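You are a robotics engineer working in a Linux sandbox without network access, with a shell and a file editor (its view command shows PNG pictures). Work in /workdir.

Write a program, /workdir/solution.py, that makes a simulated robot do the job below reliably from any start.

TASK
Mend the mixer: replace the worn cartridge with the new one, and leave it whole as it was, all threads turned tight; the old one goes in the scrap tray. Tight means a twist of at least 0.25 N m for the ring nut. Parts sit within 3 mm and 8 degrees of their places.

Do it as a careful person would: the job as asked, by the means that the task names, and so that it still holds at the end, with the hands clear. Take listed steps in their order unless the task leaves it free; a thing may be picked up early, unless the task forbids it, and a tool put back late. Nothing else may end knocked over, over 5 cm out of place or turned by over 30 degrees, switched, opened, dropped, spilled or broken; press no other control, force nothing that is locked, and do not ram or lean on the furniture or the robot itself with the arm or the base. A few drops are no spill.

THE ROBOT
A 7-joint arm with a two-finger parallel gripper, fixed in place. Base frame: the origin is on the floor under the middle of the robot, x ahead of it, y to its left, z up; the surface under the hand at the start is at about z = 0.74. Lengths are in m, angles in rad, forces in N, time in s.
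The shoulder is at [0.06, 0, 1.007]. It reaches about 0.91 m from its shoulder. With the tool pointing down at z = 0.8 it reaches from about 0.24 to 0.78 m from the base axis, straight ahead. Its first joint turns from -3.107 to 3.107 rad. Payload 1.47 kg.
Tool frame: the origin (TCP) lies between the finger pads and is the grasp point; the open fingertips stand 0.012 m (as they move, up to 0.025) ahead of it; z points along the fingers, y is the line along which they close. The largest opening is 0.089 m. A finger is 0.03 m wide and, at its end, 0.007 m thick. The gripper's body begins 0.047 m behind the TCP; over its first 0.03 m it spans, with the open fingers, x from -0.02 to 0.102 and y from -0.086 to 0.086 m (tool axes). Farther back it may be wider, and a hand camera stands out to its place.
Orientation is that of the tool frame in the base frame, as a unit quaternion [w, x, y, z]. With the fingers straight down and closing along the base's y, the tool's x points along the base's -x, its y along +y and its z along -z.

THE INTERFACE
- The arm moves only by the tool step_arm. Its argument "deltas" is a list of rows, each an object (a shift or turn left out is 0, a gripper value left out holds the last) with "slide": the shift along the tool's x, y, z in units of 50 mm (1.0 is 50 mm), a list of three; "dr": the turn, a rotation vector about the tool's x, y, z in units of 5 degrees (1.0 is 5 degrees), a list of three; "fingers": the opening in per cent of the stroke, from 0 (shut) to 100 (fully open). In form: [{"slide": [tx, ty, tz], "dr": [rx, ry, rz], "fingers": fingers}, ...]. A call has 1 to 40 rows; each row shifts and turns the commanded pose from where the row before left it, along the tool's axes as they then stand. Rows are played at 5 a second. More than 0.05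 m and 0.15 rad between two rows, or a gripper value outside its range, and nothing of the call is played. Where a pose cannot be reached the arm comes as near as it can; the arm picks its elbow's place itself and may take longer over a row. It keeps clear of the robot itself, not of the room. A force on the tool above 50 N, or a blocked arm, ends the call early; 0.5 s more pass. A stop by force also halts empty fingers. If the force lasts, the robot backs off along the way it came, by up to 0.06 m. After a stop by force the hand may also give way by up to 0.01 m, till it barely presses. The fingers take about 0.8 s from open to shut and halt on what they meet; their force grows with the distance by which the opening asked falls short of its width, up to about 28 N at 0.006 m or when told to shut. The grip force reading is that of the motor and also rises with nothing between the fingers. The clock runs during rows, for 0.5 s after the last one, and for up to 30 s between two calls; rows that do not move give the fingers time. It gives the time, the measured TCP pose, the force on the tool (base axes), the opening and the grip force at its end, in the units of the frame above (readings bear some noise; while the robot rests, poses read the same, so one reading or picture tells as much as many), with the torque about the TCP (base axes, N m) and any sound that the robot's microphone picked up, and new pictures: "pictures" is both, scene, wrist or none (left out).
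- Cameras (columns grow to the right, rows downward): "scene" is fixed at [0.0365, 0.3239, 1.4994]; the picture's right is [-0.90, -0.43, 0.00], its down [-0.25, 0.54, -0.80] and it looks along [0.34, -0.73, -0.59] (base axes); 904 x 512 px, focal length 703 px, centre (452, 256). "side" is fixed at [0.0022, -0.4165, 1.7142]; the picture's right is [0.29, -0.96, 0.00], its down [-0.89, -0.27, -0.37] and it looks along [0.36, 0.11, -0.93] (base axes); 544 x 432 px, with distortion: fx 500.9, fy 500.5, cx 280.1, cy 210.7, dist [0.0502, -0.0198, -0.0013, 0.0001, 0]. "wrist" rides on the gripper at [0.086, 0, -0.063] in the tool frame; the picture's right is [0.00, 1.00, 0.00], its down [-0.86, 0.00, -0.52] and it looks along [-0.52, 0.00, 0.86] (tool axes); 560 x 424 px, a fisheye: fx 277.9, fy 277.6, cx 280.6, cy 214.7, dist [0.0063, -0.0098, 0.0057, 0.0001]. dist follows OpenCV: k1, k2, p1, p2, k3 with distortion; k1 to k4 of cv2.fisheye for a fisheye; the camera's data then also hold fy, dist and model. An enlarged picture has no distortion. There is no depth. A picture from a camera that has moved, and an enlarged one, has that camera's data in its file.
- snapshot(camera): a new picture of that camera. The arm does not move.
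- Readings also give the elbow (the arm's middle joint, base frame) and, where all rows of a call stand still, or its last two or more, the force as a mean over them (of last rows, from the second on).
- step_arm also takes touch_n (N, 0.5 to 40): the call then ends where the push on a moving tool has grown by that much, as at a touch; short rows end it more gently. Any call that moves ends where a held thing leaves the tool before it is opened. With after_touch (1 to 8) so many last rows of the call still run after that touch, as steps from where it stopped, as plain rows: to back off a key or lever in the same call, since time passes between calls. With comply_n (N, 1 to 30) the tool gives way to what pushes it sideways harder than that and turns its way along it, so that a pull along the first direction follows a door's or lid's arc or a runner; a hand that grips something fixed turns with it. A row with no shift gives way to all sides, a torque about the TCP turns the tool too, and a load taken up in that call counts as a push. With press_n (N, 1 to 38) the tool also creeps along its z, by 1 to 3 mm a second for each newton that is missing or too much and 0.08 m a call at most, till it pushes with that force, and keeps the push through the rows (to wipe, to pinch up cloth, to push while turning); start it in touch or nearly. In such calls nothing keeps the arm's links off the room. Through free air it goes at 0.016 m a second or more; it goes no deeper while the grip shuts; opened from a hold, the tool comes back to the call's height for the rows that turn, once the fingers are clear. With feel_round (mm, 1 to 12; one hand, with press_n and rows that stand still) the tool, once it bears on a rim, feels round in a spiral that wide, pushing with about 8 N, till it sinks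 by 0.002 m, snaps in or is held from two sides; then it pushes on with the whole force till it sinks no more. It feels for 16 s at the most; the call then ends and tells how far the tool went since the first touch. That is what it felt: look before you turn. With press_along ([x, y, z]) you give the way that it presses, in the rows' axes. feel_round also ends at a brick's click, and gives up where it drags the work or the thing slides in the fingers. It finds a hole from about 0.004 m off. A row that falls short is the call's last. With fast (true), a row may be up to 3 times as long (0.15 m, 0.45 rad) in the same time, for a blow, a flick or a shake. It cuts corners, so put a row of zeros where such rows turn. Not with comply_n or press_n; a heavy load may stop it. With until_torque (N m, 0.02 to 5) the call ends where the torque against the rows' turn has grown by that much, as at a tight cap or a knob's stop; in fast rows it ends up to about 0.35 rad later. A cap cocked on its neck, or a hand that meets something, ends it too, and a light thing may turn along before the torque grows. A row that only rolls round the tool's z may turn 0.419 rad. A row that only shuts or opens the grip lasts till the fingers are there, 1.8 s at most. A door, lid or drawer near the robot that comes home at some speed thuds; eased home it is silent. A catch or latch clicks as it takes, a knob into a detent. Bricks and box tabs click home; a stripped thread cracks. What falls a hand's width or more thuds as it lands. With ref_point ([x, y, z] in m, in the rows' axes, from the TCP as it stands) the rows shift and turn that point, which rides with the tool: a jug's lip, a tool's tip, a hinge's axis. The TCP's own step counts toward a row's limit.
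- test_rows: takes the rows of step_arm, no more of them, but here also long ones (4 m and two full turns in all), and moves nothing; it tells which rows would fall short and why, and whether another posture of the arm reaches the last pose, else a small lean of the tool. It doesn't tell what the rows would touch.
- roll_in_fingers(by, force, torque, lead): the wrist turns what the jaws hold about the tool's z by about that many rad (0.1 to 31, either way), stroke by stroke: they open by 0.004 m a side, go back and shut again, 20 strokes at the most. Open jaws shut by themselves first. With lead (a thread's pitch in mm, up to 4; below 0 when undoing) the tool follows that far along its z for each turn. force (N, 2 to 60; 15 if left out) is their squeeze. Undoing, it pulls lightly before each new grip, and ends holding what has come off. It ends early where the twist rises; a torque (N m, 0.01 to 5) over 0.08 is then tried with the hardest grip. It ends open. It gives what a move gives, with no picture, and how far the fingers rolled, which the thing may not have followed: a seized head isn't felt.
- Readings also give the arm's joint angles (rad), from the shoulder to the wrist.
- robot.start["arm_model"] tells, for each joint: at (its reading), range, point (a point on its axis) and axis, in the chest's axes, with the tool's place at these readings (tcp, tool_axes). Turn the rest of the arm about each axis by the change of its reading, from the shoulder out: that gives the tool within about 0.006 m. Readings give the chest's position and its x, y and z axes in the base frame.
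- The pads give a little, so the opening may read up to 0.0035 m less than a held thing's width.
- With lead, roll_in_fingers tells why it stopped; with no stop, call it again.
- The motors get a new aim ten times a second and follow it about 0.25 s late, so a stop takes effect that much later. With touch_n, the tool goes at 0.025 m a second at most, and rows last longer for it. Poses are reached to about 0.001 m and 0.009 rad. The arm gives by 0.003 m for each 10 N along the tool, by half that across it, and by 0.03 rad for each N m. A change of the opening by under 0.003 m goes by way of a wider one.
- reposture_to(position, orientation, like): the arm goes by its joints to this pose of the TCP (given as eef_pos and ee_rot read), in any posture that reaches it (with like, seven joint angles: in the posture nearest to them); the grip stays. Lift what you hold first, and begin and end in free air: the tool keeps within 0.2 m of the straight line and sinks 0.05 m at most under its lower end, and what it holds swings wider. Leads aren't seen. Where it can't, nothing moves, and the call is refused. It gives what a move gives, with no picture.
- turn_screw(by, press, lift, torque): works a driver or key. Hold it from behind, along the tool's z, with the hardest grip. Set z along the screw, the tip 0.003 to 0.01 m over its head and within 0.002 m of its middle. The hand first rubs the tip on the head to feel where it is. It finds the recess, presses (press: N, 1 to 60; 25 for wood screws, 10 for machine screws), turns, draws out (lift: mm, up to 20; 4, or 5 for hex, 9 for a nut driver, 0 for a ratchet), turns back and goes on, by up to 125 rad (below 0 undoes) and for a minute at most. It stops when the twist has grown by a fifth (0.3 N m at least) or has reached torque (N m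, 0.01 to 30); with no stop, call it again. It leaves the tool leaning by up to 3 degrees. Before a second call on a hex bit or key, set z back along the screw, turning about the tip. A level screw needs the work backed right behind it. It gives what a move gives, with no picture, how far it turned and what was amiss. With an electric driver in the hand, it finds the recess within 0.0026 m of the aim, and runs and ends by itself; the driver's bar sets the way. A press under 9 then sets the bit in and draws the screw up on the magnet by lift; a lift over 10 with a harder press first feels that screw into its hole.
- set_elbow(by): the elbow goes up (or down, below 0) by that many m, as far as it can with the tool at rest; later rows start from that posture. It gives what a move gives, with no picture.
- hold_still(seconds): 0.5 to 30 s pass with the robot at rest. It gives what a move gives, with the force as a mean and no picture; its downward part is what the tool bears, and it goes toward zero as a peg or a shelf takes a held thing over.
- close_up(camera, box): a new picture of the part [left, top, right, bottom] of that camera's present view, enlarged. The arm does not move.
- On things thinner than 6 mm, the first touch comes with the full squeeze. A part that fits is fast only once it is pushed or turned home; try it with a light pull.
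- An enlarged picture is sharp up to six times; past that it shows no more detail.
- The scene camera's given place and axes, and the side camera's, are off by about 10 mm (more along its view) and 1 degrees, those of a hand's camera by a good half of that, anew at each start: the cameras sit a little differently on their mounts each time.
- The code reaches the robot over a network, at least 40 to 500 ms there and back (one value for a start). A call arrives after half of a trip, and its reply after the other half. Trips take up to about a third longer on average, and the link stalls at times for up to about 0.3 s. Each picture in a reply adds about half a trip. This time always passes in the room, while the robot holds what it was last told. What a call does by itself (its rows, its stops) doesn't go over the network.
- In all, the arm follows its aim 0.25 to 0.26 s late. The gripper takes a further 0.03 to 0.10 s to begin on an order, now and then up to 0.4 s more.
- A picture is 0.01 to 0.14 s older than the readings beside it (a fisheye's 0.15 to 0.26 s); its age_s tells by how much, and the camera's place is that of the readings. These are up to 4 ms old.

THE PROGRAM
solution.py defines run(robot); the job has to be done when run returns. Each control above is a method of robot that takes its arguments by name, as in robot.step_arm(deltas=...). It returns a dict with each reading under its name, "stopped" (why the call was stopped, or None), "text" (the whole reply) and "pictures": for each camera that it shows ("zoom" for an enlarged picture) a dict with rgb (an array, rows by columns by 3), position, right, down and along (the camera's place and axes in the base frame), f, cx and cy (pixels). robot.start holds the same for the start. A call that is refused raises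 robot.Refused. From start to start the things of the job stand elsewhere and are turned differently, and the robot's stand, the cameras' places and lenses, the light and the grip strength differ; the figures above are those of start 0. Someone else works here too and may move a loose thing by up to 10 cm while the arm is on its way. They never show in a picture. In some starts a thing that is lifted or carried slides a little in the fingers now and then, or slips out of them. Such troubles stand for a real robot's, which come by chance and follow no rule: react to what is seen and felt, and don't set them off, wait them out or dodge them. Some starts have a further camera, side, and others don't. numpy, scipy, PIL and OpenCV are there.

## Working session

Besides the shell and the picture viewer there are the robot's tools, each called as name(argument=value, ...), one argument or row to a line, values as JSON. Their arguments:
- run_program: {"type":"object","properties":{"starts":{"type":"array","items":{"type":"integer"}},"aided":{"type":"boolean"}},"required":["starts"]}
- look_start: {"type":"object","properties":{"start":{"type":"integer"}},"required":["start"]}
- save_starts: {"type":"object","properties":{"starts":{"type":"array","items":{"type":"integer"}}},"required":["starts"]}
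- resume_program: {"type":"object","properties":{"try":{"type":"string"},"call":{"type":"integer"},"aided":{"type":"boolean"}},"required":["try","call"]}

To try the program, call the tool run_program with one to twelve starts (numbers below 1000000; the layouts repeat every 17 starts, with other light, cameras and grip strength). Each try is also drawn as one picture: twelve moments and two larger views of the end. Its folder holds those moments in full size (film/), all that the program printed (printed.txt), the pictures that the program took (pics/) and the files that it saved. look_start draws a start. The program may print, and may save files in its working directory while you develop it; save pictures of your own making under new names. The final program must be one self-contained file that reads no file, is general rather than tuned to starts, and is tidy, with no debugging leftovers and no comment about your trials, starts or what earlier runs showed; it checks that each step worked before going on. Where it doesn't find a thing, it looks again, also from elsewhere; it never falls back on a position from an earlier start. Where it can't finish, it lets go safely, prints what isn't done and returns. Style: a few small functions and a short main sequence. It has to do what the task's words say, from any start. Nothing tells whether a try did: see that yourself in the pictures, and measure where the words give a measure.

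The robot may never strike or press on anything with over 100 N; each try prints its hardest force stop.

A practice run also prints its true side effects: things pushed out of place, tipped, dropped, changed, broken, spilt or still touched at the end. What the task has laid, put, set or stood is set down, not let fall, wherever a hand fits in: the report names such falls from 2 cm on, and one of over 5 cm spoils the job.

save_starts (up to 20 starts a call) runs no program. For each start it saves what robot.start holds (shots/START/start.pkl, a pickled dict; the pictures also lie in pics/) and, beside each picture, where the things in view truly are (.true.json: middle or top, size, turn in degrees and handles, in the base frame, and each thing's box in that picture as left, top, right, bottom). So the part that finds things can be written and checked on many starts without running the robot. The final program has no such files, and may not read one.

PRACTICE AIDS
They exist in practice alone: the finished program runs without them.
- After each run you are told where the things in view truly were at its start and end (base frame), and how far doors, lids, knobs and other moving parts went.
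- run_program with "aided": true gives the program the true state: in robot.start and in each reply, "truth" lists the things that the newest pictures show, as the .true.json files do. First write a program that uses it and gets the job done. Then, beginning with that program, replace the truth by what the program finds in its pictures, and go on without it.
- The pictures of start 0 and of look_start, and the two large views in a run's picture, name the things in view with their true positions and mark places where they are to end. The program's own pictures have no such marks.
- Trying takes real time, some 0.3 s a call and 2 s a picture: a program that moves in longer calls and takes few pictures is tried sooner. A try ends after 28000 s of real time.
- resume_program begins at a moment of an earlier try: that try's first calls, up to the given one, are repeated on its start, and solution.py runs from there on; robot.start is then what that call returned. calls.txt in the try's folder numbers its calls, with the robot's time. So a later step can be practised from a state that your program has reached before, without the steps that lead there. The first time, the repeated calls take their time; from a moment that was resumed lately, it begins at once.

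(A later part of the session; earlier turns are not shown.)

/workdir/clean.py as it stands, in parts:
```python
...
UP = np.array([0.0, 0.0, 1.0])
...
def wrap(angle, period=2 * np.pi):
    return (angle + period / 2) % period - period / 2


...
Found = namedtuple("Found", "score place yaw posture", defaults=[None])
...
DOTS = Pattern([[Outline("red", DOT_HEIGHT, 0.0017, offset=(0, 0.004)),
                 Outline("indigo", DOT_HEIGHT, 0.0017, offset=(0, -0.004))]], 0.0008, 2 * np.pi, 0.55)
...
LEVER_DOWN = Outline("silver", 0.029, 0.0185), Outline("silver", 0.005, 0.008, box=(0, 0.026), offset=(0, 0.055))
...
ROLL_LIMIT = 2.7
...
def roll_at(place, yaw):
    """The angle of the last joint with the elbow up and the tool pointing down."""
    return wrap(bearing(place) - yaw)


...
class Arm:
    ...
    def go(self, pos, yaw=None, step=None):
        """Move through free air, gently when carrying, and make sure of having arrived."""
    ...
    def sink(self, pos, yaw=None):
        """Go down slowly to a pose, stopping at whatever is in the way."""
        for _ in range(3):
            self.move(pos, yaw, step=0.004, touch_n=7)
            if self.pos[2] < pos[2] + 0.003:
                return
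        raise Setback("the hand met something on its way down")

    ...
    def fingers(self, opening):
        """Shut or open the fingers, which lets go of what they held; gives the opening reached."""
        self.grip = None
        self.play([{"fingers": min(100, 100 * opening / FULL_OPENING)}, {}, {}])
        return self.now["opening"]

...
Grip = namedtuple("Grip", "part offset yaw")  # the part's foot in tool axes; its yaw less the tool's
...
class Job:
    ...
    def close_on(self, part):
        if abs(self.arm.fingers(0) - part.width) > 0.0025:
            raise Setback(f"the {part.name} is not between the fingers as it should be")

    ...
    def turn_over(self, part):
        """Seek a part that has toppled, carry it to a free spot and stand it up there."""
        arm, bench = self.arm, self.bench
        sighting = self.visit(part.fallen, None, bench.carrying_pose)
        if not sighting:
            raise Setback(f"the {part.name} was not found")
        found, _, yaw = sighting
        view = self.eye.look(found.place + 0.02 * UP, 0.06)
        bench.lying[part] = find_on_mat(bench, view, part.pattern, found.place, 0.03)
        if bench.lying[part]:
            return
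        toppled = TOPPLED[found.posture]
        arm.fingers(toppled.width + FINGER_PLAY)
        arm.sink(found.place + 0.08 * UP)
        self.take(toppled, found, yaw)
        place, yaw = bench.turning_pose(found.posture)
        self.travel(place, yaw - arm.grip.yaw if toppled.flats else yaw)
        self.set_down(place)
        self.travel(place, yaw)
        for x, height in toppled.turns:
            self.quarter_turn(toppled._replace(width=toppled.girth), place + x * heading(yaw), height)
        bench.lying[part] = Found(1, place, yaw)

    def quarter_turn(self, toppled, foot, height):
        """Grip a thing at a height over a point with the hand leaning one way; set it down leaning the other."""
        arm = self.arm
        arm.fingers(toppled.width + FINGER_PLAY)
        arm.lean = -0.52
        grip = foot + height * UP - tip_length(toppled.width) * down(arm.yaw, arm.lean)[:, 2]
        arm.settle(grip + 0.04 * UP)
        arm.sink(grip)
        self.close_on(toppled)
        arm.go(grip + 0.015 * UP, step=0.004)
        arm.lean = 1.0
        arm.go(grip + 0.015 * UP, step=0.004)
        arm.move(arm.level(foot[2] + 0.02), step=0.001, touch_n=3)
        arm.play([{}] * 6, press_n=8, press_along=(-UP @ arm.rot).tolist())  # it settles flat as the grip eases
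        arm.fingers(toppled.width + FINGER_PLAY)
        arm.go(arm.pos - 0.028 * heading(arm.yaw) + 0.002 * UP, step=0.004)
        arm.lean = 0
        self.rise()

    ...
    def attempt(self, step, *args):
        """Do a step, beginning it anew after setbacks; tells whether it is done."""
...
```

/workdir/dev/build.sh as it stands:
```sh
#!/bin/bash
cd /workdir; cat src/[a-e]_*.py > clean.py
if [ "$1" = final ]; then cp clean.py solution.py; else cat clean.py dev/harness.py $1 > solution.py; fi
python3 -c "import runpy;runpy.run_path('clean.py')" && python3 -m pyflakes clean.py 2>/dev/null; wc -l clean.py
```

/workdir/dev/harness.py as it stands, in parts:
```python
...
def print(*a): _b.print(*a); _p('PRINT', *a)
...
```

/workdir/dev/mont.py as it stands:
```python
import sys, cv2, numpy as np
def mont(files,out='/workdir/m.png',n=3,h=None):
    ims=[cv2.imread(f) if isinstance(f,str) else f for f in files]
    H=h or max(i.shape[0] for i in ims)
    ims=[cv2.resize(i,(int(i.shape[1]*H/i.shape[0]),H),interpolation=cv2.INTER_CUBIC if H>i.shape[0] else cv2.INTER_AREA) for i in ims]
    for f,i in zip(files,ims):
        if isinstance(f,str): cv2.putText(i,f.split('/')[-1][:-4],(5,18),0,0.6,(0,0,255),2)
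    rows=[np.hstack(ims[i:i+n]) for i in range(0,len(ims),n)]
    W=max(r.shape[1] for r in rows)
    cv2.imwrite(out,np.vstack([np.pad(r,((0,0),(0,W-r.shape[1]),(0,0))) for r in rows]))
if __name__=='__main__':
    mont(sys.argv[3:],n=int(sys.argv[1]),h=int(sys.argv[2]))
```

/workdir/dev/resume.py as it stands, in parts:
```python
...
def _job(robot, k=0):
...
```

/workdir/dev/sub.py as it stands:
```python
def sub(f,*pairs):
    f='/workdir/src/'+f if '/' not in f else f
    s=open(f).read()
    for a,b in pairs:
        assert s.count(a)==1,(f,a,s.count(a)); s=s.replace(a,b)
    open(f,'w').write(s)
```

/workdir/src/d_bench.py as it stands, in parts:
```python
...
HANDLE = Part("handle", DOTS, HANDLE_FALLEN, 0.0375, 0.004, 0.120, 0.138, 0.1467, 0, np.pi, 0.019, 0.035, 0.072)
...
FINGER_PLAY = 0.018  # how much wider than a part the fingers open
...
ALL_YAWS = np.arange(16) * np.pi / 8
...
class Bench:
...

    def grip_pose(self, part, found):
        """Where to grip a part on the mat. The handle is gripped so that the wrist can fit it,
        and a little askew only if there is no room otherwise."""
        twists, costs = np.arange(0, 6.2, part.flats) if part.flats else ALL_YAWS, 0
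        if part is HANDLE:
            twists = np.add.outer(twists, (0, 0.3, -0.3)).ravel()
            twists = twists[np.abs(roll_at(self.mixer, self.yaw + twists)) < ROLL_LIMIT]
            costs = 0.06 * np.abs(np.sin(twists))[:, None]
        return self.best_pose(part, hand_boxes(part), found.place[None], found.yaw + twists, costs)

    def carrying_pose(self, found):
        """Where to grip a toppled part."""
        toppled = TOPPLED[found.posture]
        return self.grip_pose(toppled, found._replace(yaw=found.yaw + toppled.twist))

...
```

run_program(
  starts=[1015,1019,1018,1007],
  aided=true,
)

```text
start 1015: the program ran to its end; ended at 943 s after 491 calls; force stops 0; side effects: none; picture: runs/071_start1015/film.png
truly, at the start (base frame, m): new cartridge middle [0.246, -0.373, 0.777], turned -174.0 degrees; dome cover middle [0.435, -0.315, 0.843], turned -90.0 degrees; mixer handle middle [0.435, -0.351, 0.878], turned -90.0 degrees; scrap top [0.409, -0.454, 0.744], turned 90.0 degrees; carrier handle middle [0.265, -0.077, 0.828], turned -90.0 degrees; yellow hood middle [0.435, -0.055, 0.763], turned -90.0 degrees; green hood middle [0.52, -0.055, 0.763], turned -90.0 degrees; pink hood middle [0.355, -0.055, 0.763], turned -90.0 degrees; tap leaflet middle [0.654, -0.336, 0.873], turned -94.0 degrees; vent insert middle [0.265, -0.007, 0.749], turned -90.0 degrees; green collar middle [0.36, 0.06, 0.749], turned -90.0 degrees; scrap tray middle [0.409, -0.454, 0.754], turned 90.0 degrees; vent insert middle [0.265, 0.059, 0.749], turned -90.0 degrees
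truly, at the end (base frame, m): new cartridge middle [0.246, -0.373, 0.777], turned -174.0 degrees; dome cover middle [0.435, -0.315, 0.843], turned -90.0 degrees; mixer handle middle [0.336, -0.212, 0.753], turned 140.0 degrees; worn cartridge middle [0.435, -0.315, 0.84], turned -90.0 degrees; scrap top [0.409, -0.454, 0.744], turned 90.0 degrees; tap leaflet middle [0.654, -0.336, 0.873], turned -94.0 degrees; scrap tray middle [0.409, -0.454, 0.754], turned 90.0 degrees; carrier handle middle [0.265, -0.077, 0.828], turned -90.0 degrees; yellow hood middle [0.435, -0.055, 0.763], turned -90.0 degrees; pink hood middle [0.355, -0.055, 0.763], turned -90.0 degrees; green hood middle [0.52, -0.055, 0.763], turned -90.0 degrees; vent insert middle [0.265, -0.007, 0.749], turned -90.0 degrees
Setback: the handle slipped out of the fingers
Setback: the hand met something on its way down
Setback: the hand met something on its way down
Setback: the hand met something on its way down
Setback: the hand met something on its way down
Setback: the hand met something on its way down
Not done: take off the handle; take off the dome; unscrew the ring nut; put the worn cartridge in the scrap tray; put in the new cartridge; screw the ring nut tight; put on the dome; put on the handle

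start 1019: the program ran to its end; ended at 746 s after 427 calls; force stops 0; side effects: none; picture: runs/071_start1019/film.png
truly, at the start (base frame, m): new cartridge middle [0.32, -0.602, 0.777], turned -159.0 degrees; dome cover middle [0.435, -0.465, 0.843], turned -90.0 degrees; mixer handle middle [0.435, -0.501, 0.878], turned -90.0 degrees; scrap top [0.287, -0.435, 0.744], turned 58.0 degrees; carrier handle middle [0.265, -0.227, 0.828], turned -90.0 degrees; yellow hood middle [0.435, -0.205, 0.763], turned -90.0 degrees; pink hood middle [0.355, -0.205, 0.763], turned -90.0 degrees; green hood middle [0.52, -0.205, 0.763], turned -90.0 degrees; green collar middle [0.36, -0.09, 0.749], turned -90.0 degrees; vent insert middle [0.265, -0.157, 0.749], turned -90.0 degrees; pink collar middle [0.36, -0.005, 0.749], turned -90.0 degrees; bottle carrier middle [0.483, -0.005, 0.753], turned -90.0 degrees; vent insert middle [0.265, -0.091, 0.749], turned -90.0 degrees; vent insert middle [0.265, -0.025, 0.749], turned -90.0 degrees
truly, at the end (base frame, m): new cartridge middle [0.435, -0.465, 0.84], turned 90.0 degrees; dome cover middle [0.435, -0.465, 0.843], turned -84.0 degrees; mixer handle middle [0.434, -0.501, 0.878], turned -92.0 degrees; worn cartridge middle [0.289, -0.439, 0.781], turned -89.0 degrees; scrap top [0.287, -0.435, 0.744], turned 58.0 degrees; scrap tray middle [0.287, -0.435, 0.754], turned 58.0 degrees; tap leaflet middle [0.713, -0.464, 0.873], turned -100.0 degrees; carrier handle middle [0.265, -0.227, 0.828], turned -90.0 degrees; yellow hood middle [0.435, -0.205, 0.763], turned -90.0 degrees; pink hood middle [0.355, -0.205, 0.763], turned -90.0 degrees; green hood middle [0.52, -0.205, 0.763],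 turned -90.0 degrees; vent insert middle [0.265, -0.157, 0.749], turned -90.0 degrees
The mixer is mended.

start 1018: the program ran to its end; ended at 704 s after 415 calls; force stops 0; side effects: none; picture: runs/071_start1018/film.png
truly, at the start (base frame, m): new cartridge middle [0.532, 0.41, 0.777], turned 115.0 degrees; dome cover middle [0.365, 0.485, 0.843], turned 0.0 degrees; mixer handle middle [0.401, 0.485, 0.878], turned 0.0 degrees; scrap top [0.326, 0.332, 0.744], turned 139.0 degrees; scrap tray middle [0.326, 0.332, 0.754], turned 139.0 degrees; carrier handle middle [0.127, 0.315, 0.828], turned 0.0 degrees; tap leaflet middle [0.373, 0.698, 0.873], turned 2.0 degrees; pink hood middle [0.105, 0.405, 0.763], turned 0.0 degrees; yellow hood middle [0.105, 0.485, 0.763], turned 0.0 degrees; green hood middle [0.105, 0.57, 0.763], turned 0.0 degrees
truly, at the end (base frame, m): new cartridge middle [0.365, 0.485, 0.84], turned -180.0 degrees; dome cover middle [0.365, 0.485, 0.843], turned -135.0 degrees; mixer handle middle [0.401, 0.485, 0.878], turned 0.0 degrees; worn cartridge middle [0.329, 0.334, 0.781], turned 67.0 degrees; scrap top [0.326, 0.333, 0.744], turned 139.0 degrees; tap leaflet middle [0.373, 0.698, 0.873], turned 2.0 degrees; scrap tray middle [0.326, 0.333, 0.754], turned 139.0 degrees; carrier handle middle [0.127, 0.315, 0.828], turned 0.0 degrees; yellow hood middle [0.105, 0.485, 0.763], turned 0.0 degrees; pink hood middle [0.105, 0.405, 0.763], turned 0.0 degrees; green hood middle [0.105, 0.57, 0.763], turned 0.0 degrees; vent insert middle [0.057, 0.315, 0.749], turned 0.0 degrees
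The mixer is mended.

start 1007: the program ran to its end; ended at 822 s after 439 calls; force stops 0; side effects: none; picture: runs/071_start1007/film.png
truly, at the start (base frame, m): new cartridge middle [0.241, 0.375, 0.777], turned -15.0 degrees; dome cover middle [0.365, 0.485, 0.843], turned 0.0 degrees; mixer handle middle [0.401, 0.485, 0.878], turned 0.0 degrees; scrap top [0.554, 0.442, 0.744], turned -178.0 degrees; carrier handle middle [0.127, 0.315, 0.828], turned 0.0 degrees; pink hood middle [0.105, 0.405, 0.763], turned 0.0 degrees; yellow hood middle [0.105, 0.485, 0.763], turned 0.0 degrees; vent insert middle [0.057, 0.315, 0.749], turned 0.0 degrees; vent insert middle [-0.009, 0.315, 0.749], turned 0.0 degrees; green collar middle [-0.01, 0.41, 0.749], turned 0.0 degrees; green hood middle [0.105, 0.57, 0.763], turned 0.0 degrees; vent insert middle [-0.075, 0.315, 0.749], turned 0.0 degrees; pink collar middle [-0.095, 0.41, 0.749], turned 0.0 degrees
truly, at the end (base frame, m): new cartridge middle [0.365, 0.485, 0.84], turned 0.0 degrees; dome cover middle [0.365, 0.485, 0.843], turned -1.0 degrees; mixer handle middle [0.401, 0.485, 0.878], turned 1.0 degrees; worn cartridge middle [0.555, 0.442, 0.781], turned 90.0 degrees; scrap top [0.554, 0.442, 0.744], turned -178.0 degrees; tap leaflet middle [0.376, 0.714, 0.873], turned -5.0 degrees; scrap tray middle [0.554, 0.442, 0.754], turned -178.0 degrees; carrier handle middle [0.127, 0.315, 0.828], turned 0.0 degrees; yellow hood middle [0.105, 0.485, 0.763], turned 0.0 degrees; pink hood middle [0.105, 0.405, 0.763], turned 0.0 degrees; green hood middle [0.105, 0.57, 0.763], turned 0.0 degrees; vent insert middle [0.057, 0.315, 0.749], turned 0.0 degrees
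Setback: the new cartridge slipped out of the fingers
The mixer is mended.
```

```bash
cd /workdir && cp clean.py solution.py; grep -E "^(POSE|PRINT|FIND.*toppled [^n]*0\.[0-9]+ \[)|stopped" runs/071_start1015/log.txt | cut -c1-200 | sed -n 1,22p; ls runs/071_start1015/pics | grep zoom.png | tr '\n' ' '; python3 dev/mont.py 2 520 $(ls runs/071_start1015/pics/*zoom.png | tail -2)
```

```text
  #37 step survey>survey>feel_top>feel_top touch_n t58 [0.4355, -0.3135, 0.9107] y-154.7 F [-0.1, 0.2, 0.9] T 0.03 o 0.0 j -0.265 1.976  stopped in row 25: the force on the tool changed by as much as 
  #45 step pick_from_mixer>feel_top>feel_top touch_n t82 [0.4355, -0.3148, 0.911] y-89.4 F [-0.9, 0.4, 0.2] T -0.01 o 0.0 j -0.243 0.834  stopped in row 22: the force on the tool changed by as much as
PRINT Setback: the handle slipped out of the fingers
  #60 step pick_from_mixer>feel_top>feel_top touch_n t110 [0.4365, -0.3143, 0.9022] y-89.4 F [-0.4, 1.0, 0.8] T 0.0 o 0.0 j -0.251 0.836  stopped in row 28: the force on the tool changed by as much as
FIND 113 toppled reach 0.250 0.64 [ 0.3763 -0.1073  0.7398] 
POSE toppled handle 1 [-0.208 -0.057] yaw 6 room -0.036
FIND 117 toppled reach 0.110 0.60 [ 0.3786 -0.1056  0.7398] 
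POSE toppled handle 1291 [-0.091 -0.069] yaw 135 room -0.001
  #132 step pick_from_mixer>pick_from_mat>turn_over>set_down touch_n t263 [0.3649, -0.224, 0.7771] y135.0 F [0.6, 0.0, -0.1] T -0.02 o 0.036 j -0.091 -3.002  stopped in row 12: the force on the tool c
  #149 step pick_from_mixer>pick_from_mat>turn_over>quarter_turn t292 [0.3727, -0.2174, 0.7957] y45.3 F [-0.4, 0.5, 0.9] T 0.0 o 0.0002 j -0.386 0.183 0.003 2.388 -0.627 0.897 -0.695  stopped in row 4
  #151 step pick_from_mixer>pick_from_mat>turn_over>quarter_turn touch_n t299 [0.3724, -0.2176, 0.7856] y45.4 F [0.2, 0.0, 1.0] T 0.0 o 0.0002 j -0.951 0.37 -0.127 2.368 1.103 1.196 -2.74  stopped in 
POSE handle 1 [-0.091 -0.069] yaw 152 room -0.005
FIND 211 toppled reach 0.250 0.68 [ 0.3643 -0.2371  0.7398] 
POSE toppled handle 1 [-0.078 -0.07 ] yaw 50 room -0.034
FIND 215 toppled reach 0.110 0.73 [ 0.3648 -0.2363  0.7398] 
  #223 step pick_from_mixer>pick_from_mat>turn_over>grasp touch_n t432 [0.3645, -0.2349, 0.7915] y-39.0 F [-1.1, 2.7, 0.7] T 0.05 o 0.0556 j -0.017 0.035  stopped in row 7: the force on the tool chang
  #224 step pick_from_mixer>pick_from_mat>turn_over>grasp touch_n t433 [0.366, -0.2351, 0.7909] y-39.2 F [-1.9, 3.8, 3.8] T 0.1 o 0.0556 j -0.019 0.038  stopped in row 3: the force on the tool changed
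  #225 step pick_from_mixer>pick_from_mat>turn_over>grasp touch_n t434 [0.366, -0.2354, 0.7905] y-39.0 F [-0.2, 0.4, -0.6] T 0.03 o 0.0556 j -0.021 0.033  stopped in row 2: the force on the tool chang
PRINT Setback: the hand met something on its way down
FIND 278 toppled reach 0.250 0.69 [ 0.3638 -0.2368  0.7398] 
POSE toppled handle 1 [-0.078 -0.071] yaw 49 room -0.033
FIND 282 toppled reach 0.110 0.72 [ 0.3651 -0.2363  0.7398] 
006_zoom.png 010_zoom.png 016_zoom.png 022_zoom.png 028_zoom.png 034_zoom.png 038_zoom.png 042_zoom.png 142_zoom.png 145_zoom.png 192_zoom.png 251_zoom.png 254_zoom.png 323_zoom.png 325_zoom.png 391_zoom.png 394_zoom.png 461_zoom.png 463_zoom.png 530_zoom.png 533_zoom.png 
```

View /workdir/m.png

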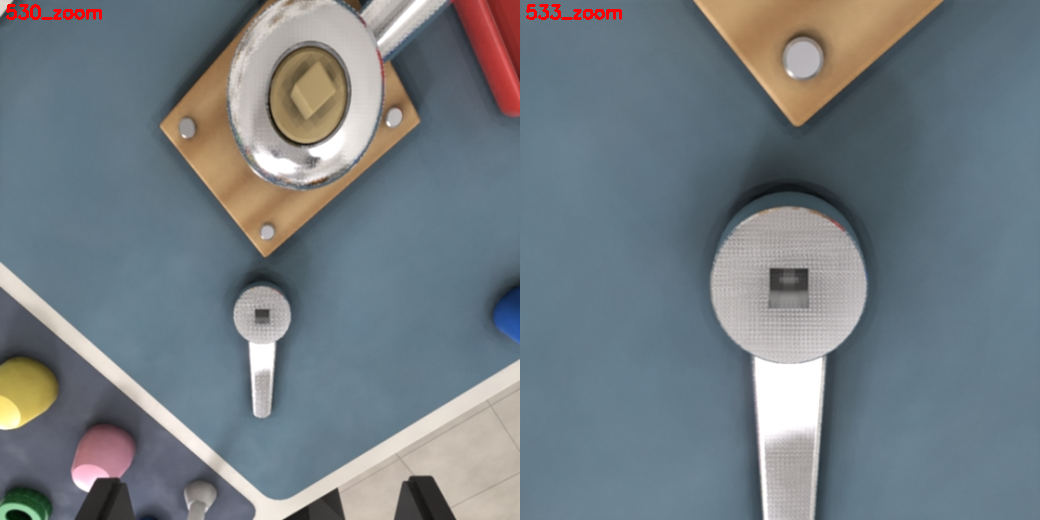

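```bash
cd /workdir && grep -E "^  #(12[3-9]|13[0-9]|14[0-9]|15[0-3]) " runs/071_start1015/log.txt | sed 's/pick_from_mixer>pick_from_mat>//' | cut -c1-230; grep '^PIC' runs/071_start1015/log.txt | python3 -c "
import sys,json
for l in sys.stdin:
    d=json.loads(l[4:]); t=d['truth'].get('mixer handle')
    if 110<d['n']<165: print(d['n'],t['n'],t['centre'],t['yaw'],t['tilt'])"; grep -E "^  #(22[0-9]|23[0-1]) " runs/070_start500/log.txt | sed 's/pick_from_mat>//' | cut -c1-200
```

```text
  #123 step turn_over>grasp t226 [0.3789, -0.1057, 0.8105] y-83.8 F [1.2, 0.0, -0.4] T 0.03 o 0.0552 j -0.016 1.145  
  #124 step turn_over>grasp touch_n t229 [0.3789, -0.1046, 0.7756] y-83.8 F [-0.6, 0.7, 1.2] T 0.02 o 0.0552 j -0.016 1.145  
  #125 step turn_over>grasp t231 [0.3788, -0.1046, 0.7757] y-83.8 F [0.3, 0.0, -0.4] T 0.0 o 0.036 j -0.016 1.147  
  #126 step turn_over>lift t233 [0.378, -0.1043, 0.7876] y-83.8 F [0.0, -0.9, -1.8] T 0.0 o 0.036 j -0.016 1.145  
  #127 step turn_over>lift t236 [0.3783, -0.1051, 0.9599] y-83.8 F [-0.4, 0.4, -0.7] T -0.02 o 0.036 j -0.012 1.147  
  #128 step turn_over>travel t247 [0.435, -0.3151, 0.9599] y-83.8 F [-0.2, 0.5, -0.5] T -0.02 o 0.036 j -0.253 0.744  
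  #129 step turn_over>travel t254 [0.4361, -0.3151, 0.96] y135.0 F [-0.7, 0.0, -1.1] T 0.0 o 0.036 j -0.141 -3.063  
  #130 step turn_over>travel t256 [0.3655, -0.2252, 0.9599] y135.0 F [-0.3, -0.1, -0.9] T -0.04 o 0.036 j -0.061 -2.972  
  #131 step turn_over>set_down t260 [0.3654, -0.2248, 0.7957] y135.0 F [-0.3, 0.0, -0.6] T 0.03 o 0.036 j -0.093 -2.995  
  #132 step turn_over>set_down touch_n t263 [0.3649, -0.224, 0.7771] y135.0 F [0.6, 0.0, -0.1] T -0.02 o 0.036 j -0.091 -3.002  stopped in row 12: the force on the tool changed by as much as was ask
  #133 step turn_over>set_down press_n t265 [0.3651, -0.2241, 0.777] y135.0 F [-0.5, 0.1, 3.4] T -0.02 o 0.036 j -0.091 -3.002  
  #134 step turn_over>set_down>let_go t267 [0.3654, -0.2243, 0.7761] y135.0 F [0.5, -0.2, -0.9] T 0.05 o 0.0556 j -0.091 -3.004  
  #135 step turn_over>set_down>let_go t268 [0.3654, -0.2238, 0.8195] y134.8 F [-0.4, 0.1, -0.2] T 0.0 o 0.0556 j -0.096 -2.986  
  #136 step turn_over>travel t270 [0.3659, -0.2224, 0.9591] y135.0 F [-0.2, -0.3, 0.3] T -0.03 o 0.0556 j -0.099 -2.953  
  #137 step turn_over>travel t272 [0.4356, -0.3161, 0.9586] y134.8 F [1.0, -0.7, -0.2] T 0.0 o 0.0556 j -0.166 -3.065  
  #138 step turn_over>travel t275 [0.435, -0.315, 0.9611] y44.8 F [-0.4, 0.2, -0.4] T -0.01 o 0.0556 j -0.222 -1.492  
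  #139 step turn_over>travel t277 [0.3652, -0.2254, 0.9598] y44.9 F [0.6, -0.6, -0.9] T -0.01 o 0.0556 j -0.175 -1.37  
  #140 step turn_over>quarter_turn t278 [0.3656, -0.2251, 0.9598] y44.9 F [0.6, 0.6, 0.3] T 0.04 o 0.0556 j -0.447 -0.297 -0.173 2.363 -0.059 1.072 -1.368  
  #141 step turn_over>quarter_turn t280 [0.3724, -0.2188, 0.8216] y45.2 F [0.1, -0.9, 0.4] T -0.01 o 0.0556 j -0.389 0.117 0.012 2.382 -0.597 0.956 -0.737  
  #142 step turn_over>quarter_turn t281 [0.3709, -0.2183, 0.8207] y45.3 F [0.2, 0.1, 0.7] T 0.02 o 0.0556 j -0.389 0.115 0.012 2.389 -0.599 0.951 -0.737  
  #143 step turn_over>quarter_turn t282 [0.3715, -0.2172, 0.8193] y44.8 F [0.0, -0.2, 0.2] T 0.0 o 0.0556 j -0.389 0.12 0.012 2.386 -0.595 0.953 -0.73  
  #144 step turn_over>quarter_turn t283 [0.3716, -0.2175, 0.8209] y44.8 F [0.0, 0.6, -0.2] T -0.01 o 0.0556 j -0.389 0.117 0.012 2.386 -0.593 0.956 -0.731  
  #145 step turn_over>quarter_turn t284 [0.3715, -0.2175, 0.8207] y44.8 F [0.6, -0.1, 0.1] T 0.0 o 0.0556 j -0.389 0.117 0.012 2.386 -0.593 0.956 -0.731  
  #146 step turn_over>quarter_turn t285 [0.3711, -0.2185, 0.8207] y44.7 F [0.6, 0.6, 0.0] T 0.02 o 0.0556 j -0.389 0.117 0.01 2.386 -0.593 0.955 -0.733  
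  #147 step turn_over>quarter_turn touch_n t288 [0.3705, -0.2188, 0.779] y45.2 F [0.7, -0.5, -0.6] T -0.01 o 0.0556 j -0.389 0.225 -0.003 2.393 -0.654 0.855 -0.661  
  #148 step turn_over>quarter_turn t290 [0.3703, -0.2186, 0.7793] y45.2 F [0.2, 0.4, -0.2] T -0.01 o 0.0384 j -0.389 0.225 -0.003 2.393 -0.653 0.857 -0.665  
  #149 step turn_over>quarter_turn t292 [0.3727, -0.2174, 0.7957] y45.3 F [-0.4, 0.5, 0.9] T 0.0 o 0.0002 j -0.386 0.183 0.003 2.388 -0.627 0.897 -0.695  stopped in row 4: the held thing left the tool; the commanded pose is 
  #150 step turn_over>quarter_turn t295 [0.3727, -0.2179, 0.7953] y45.5 F [-0.2, -0.3, 0.1] T 0.01 o 0.0002 j -0.951 0.34 -0.131 2.374 1.091 1.206 -2.719  
  #151 step turn_over>quarter_turn touch_n t299 [0.3724, -0.2176, 0.7856] y45.4 F [0.2, 0.0, 1.0] T 0.0 o 0.0002 j -0.951 0.37 -0.127 2.368 1.103 1.196 -2.74  stopped in row 13: the force on the tool changed by as much as was ask
  #152 step turn_over>quarter_turn press_n press_along t301 [0.3729, -0.2172, 0.7847] y45.6 F [1.8, 2.6, 8.4] T 0.04 o 0.0002 j -0.955 0.377 -0.127 2.365 1.103 1.201 -2.747  
  #153 step turn_over>quarter_turn t303 [0.3728, -0.2172, 0.7846] y45.6 F [0.1, -0.3, 0.3] T -0.02 o 0.0556 j -0.953 0.377 -0.127 2.365 1.103 1.201 -2.747  
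113 113 [0.382, -0.142, 0.753] -84.0 175
117 117 [0.382, -0.142, 0.753] -84.0 175
119 119 [0.382, -0.142, 0.753] -84.0 175
160 160 [0.336, -0.212, 0.753] 140.0 175
  #220 step turn_over>quarter_turn t368 [0.3241, -0.2924, 0.9611] y44.9 F [0.0, 0.2, -0.4] T 0.0 o 0.0558 j -0.899 -0.246 0.059 2.316 0.016 1.07 -1.632  
  #221 step turn_over>quarter_turn t370 [0.3314, -0.2914, 0.8178] y44.9 F [0.6, -0.1, -0.1] T -0.05 o 0.0558 j -0.836 0.12 0.243 2.407 -0.735 0.874 -0.822  
  #222 step turn_over>quarter_turn t370 [0.3319, -0.2903, 0.8197] y45.1 F [0.6, -0.3, -0.3] T -0.01 o 0.0558 j -0.834 0.12 0.244 2.402 -0.724 0.887 -0.834  
  #223 step turn_over>quarter_turn t371 [0.3327, -0.2894, 0.8205] y44.9 F [-0.7, 0.9, 0.2] T 0.0 o 0.0558 j -0.833 0.113 0.244 2.407 -0.726 0.881 -0.827  
  #224 step turn_over>quarter_turn touch_n t374 [0.3336, -0.289, 0.7813] y44.9 F [-0.8, 0.3, -0.3] T -0.02 o 0.0558 j -0.819 0.223 0.22 2.402 -0.82 0.815 -0.723  
  #225 step turn_over>quarter_turn t376 [0.3332, -0.2891, 0.7813] y45.0 F [-0.3, -0.7, 0.4] T 0.0 o 0.0386 j -0.824 0.22 0.218 2.405 -0.815 0.806 -0.731  
  #226 step turn_over>quarter_turn t377 [0.3328, -0.2881, 0.7957] y45.0 F [0.0, -0.6, -0.8] T 0.01 o 0.0386 j -0.82 0.182 0.227 2.405 -0.777 0.841 -0.77  
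  #227 step turn_over>quarter_turn t380 [0.3323, -0.2906, 0.7948] y45.3 F [0.1, -0.2, -0.5] T 0.04 o 0.0375 j -1.504 0.461 0.265 2.201 0.815 1.197 -2.621  
  #228 step turn_over>quarter_turn touch_n t386 [0.3321, -0.2903, 0.7736] y45.3 F [0.2, 0.1, 0.4] T -0.02 o 0.0375 j -1.496 0.518 0.26 2.19 0.817 1.159 -2.648  stopped in row 25: the force on the tool
  #229 step turn_over>quarter_turn press_n press_along t387 [0.3318, -0.2909, 0.7716] y45.2 F [-2.4, 0.9, 8.8] T 0.05 o 0.0375 j -1.497 0.527 0.258 2.183 0.815 1.161 -2.651  
  #230 step turn_over>quarter_turn t389 [0.3317, -0.2908, 0.7716] y45.4 F [0.0, -0.3, 0.2] T 0.01 o 0.0563 j -1.497 0.527 0.258 2.183 0.815 1.161 -2.651  
  #231 step turn_over>quarter_turn t391 [0.3119, -0.3103, 0.7704] y45.0 F [-0.7, -0.5, -0.9] T 0.01 o 0.0563 j -1.52 0.557 0.223 2.128 0.766 1.208 -2.644  
```

```bash
cd /workdir && python3 - <<'E'
exec(open('/workdir/dev/sub.py').read())
sub('d_bench.py',
('''    def grip_pose(self, part, found):
        """Where to grip a part on the mat. The handle is gripped so that the wrist can fit it,
        and a little askew only if there is no room otherwise."""
        twists, costs = np.arange(0, 6.2, part.flats) if part.flats else ALL_YAWS, 0
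        if part is HANDLE:
            twists = np.add.outer(twists, (0, 0.3, -0.3)).ravel()
            twists = twists[np.abs(roll_at(self.mixer, self.yaw + twists)) < ROLL_LIMIT]
            costs = 0.06 * np.abs(np.sin(twists))[:, None]
''','''    def grip_pose(self, part, found, skews=(0, 0.3, -0.3)):
        """Where to grip a part on the mat. A long one is gripped askew only if there is no room otherwise,
        and the handle so that the wrist can fit it."""
        twists, costs = np.arange(0, 6.2, part.flats) if part.flats else ALL_YAWS, 0
        if part.flats == np.pi:
            twists = np.add.outer(twists, skews).ravel()
            if part is HANDLE:
                twists = twists[np.abs(roll_at(self.mixer, self.yaw + twists)) < ROLL_LIMIT]
            costs = 0.06 * np.abs(np.sin(twists))[:, None]
'''),
('found._replace(yaw=found.yaw + toppled.twist))','found._replace(yaw=found.yaw + toppled.twist), (0, 0.3, -0.3, 0.6, -0.6))'))
sub('e_job.py',
('''        arm.fingers(toppled.width + FINGER_PLAY)
        arm.sink(found.place + 0.08 * UP)
''','''        skew = wrap(yaw - found.yaw - toppled.twist, toppled.flats) if toppled.flats else 0
        if found.posture != LEVER_DOWN:  # unless they hold the round hub, the fingers turn the part square
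            found = found._replace(yaw=found.yaw + skew)
        arm.fingers(toppled.width + FINGER_PLAY + 0.03 * abs(skew))
        arm.sink(found.place + 0.08 * UP)
'''),
('''        self.close_on(toppled)
        arm.go(grip + 0.015''','''        self.close_on(toppled)
        arm.grip = Grip(toppled, None, None)
        arm.go(grip + 0.015'''))
E
cat > /tmp/body.py <<'E'
def _st(job, name):
    job.arm.robot.snapshot(camera='wrist'); t = _truth[name]; return t['centre'], t['yaw'], t.get('tilt')
_qt = Job.quarter_turn
def _dqt(self, toppled, foot, h):
    _qt(self, toppled, foot, h); print('TURNED', foot, np.degrees(self.arm.yaw).round(), _st(self, 'mixer handle'))
Job.quarter_turn = _dqt
Job.scan0 = Job.scan
Job.scan = lambda self, p: self.scan0(p) if p is not DOTS else iter(())
TRIES = 3
def _run(robot):
    job = _job(robot); arm = job.arm; b = job.bench
    b.lying[HANDLE] = Found(1, np.array([0.365, -0.236, 0.74]), 2.4)
    print(job.attempt(job.remove, HANDLE), _st(job, 'mixer handle'))
E
python3 dev/resume.py 071_start1015 /tmp/body.py; awk 'length>116' clean.py; sed -n 155,162p runs/071_start1015/calls.txt
```

```text
1146 clean.py
155 307.9 s step_arm
156 309.6 s step_arm
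157 311.0 s step_arm
158 312.9 s step_arm
159 313.9 s step_arm
160 314.1 s close_up
161 316.2 s step_arm
162 323.1 s step_arm
```

resume_program(
  try="071_start1015",
  call=158,
  aided=true,
)

```text
start 1015: the program ran to its end; ended at 656 s after 129 calls; force stops 0; side effects: none; picture: runs/072_start1015/film.png
truly, at the start (base frame, m): new cartridge middle [0.246, -0.373, 0.777], turned -174.0 degrees; dome cover middle [0.435, -0.315, 0.843], turned -90.0 degrees; mixer handle middle [0.435, -0.351, 0.878], turned -90.0 degrees; scrap top [0.409, -0.454, 0.744], turned 90.0 degrees; carrier handle middle [0.265, -0.077, 0.828], turned -90.0 degrees; yellow hood middle [0.435, -0.055, 0.763], turned -90.0 degrees; green hood middle [0.52, -0.055, 0.763], turned -90.0 degrees; pink hood middle [0.355, -0.055, 0.763], turned -90.0 degrees; tap leaflet middle [0.654, -0.336, 0.873], turned -94.0 degrees; vent insert middle [0.265, -0.007, 0.749], turned -90.0 degrees; green collar middle [0.36, 0.06, 0.749], turned -90.0 degrees; scrap tray middle [0.409, -0.454, 0.754], turned 90.0 degrees; vent insert middle [0.265, 0.059, 0.749], turned -90.0 degrees
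truly, at the end (base frame, m): new cartridge middle [0.246, -0.373, 0.777], turned -174.0 degrees; dome cover middle [0.435, -0.315, 0.843], turned -90.0 degrees; mixer handle middle [0.32, -0.249, 0.758], turned -100.0 degrees; worn cartridge middle [0.435, -0.315, 0.84], turned -90.0 degrees; scrap top [0.409, -0.454, 0.744], turned 90.0 degrees; carrier handle middle [0.265, -0.077, 0.828], turned -90.0 degrees; pink hood middle [0.355, -0.055, 0.763], turned -90.0 degrees; yellow hood middle [0.435, -0.055, 0.763], turned -90.0 degrees; vent insert middle [0.265, -0.007, 0.749], turned -90.0 degrees; green hood middle [0.52, -0.055, 0.763], turned -90.0 degrees; scrap tray middle [0.409, -0.454, 0.754], turned 90.0 degrees; green collar middle [0.36, 0.06, 0.749], turned -90.0 degrees; vent insert middle [0.265, 0.059, 0.749], turned -90.0 degrees; tap leaflet middle [0.654, -0.336, 0.873], turned -94.0 degrees; vent insert middle [0.265, 0.125, 0.749], turned -90.0 degrees; pink collar middle [0.36, 0.145, 0.749], turned -90.0 degrees
TURNED [ 0.3632 -0.2267  0.7398] 45.0 ([0.363, -0.174, 0.754], 141.0, 90)
TURNED [ 0.3533 -0.2266  0.7398] 45.0 ([0.351, -0.173, 0.758], 115.0, 0)
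True ([0.32, -0.249, 0.758], -100.0, 0)
```

```bash
cd /workdir && dev/build.sh final && cmp clean.py solution.py && wc -l solution.py && python3 -c "import ast;ast.parse(open('solution.py').read())" && grep -n "truth\|open(\|pickle\|imwrite\|\.save" solution.py | head
```

```text
1146 clean.py
1146 solution.py
```

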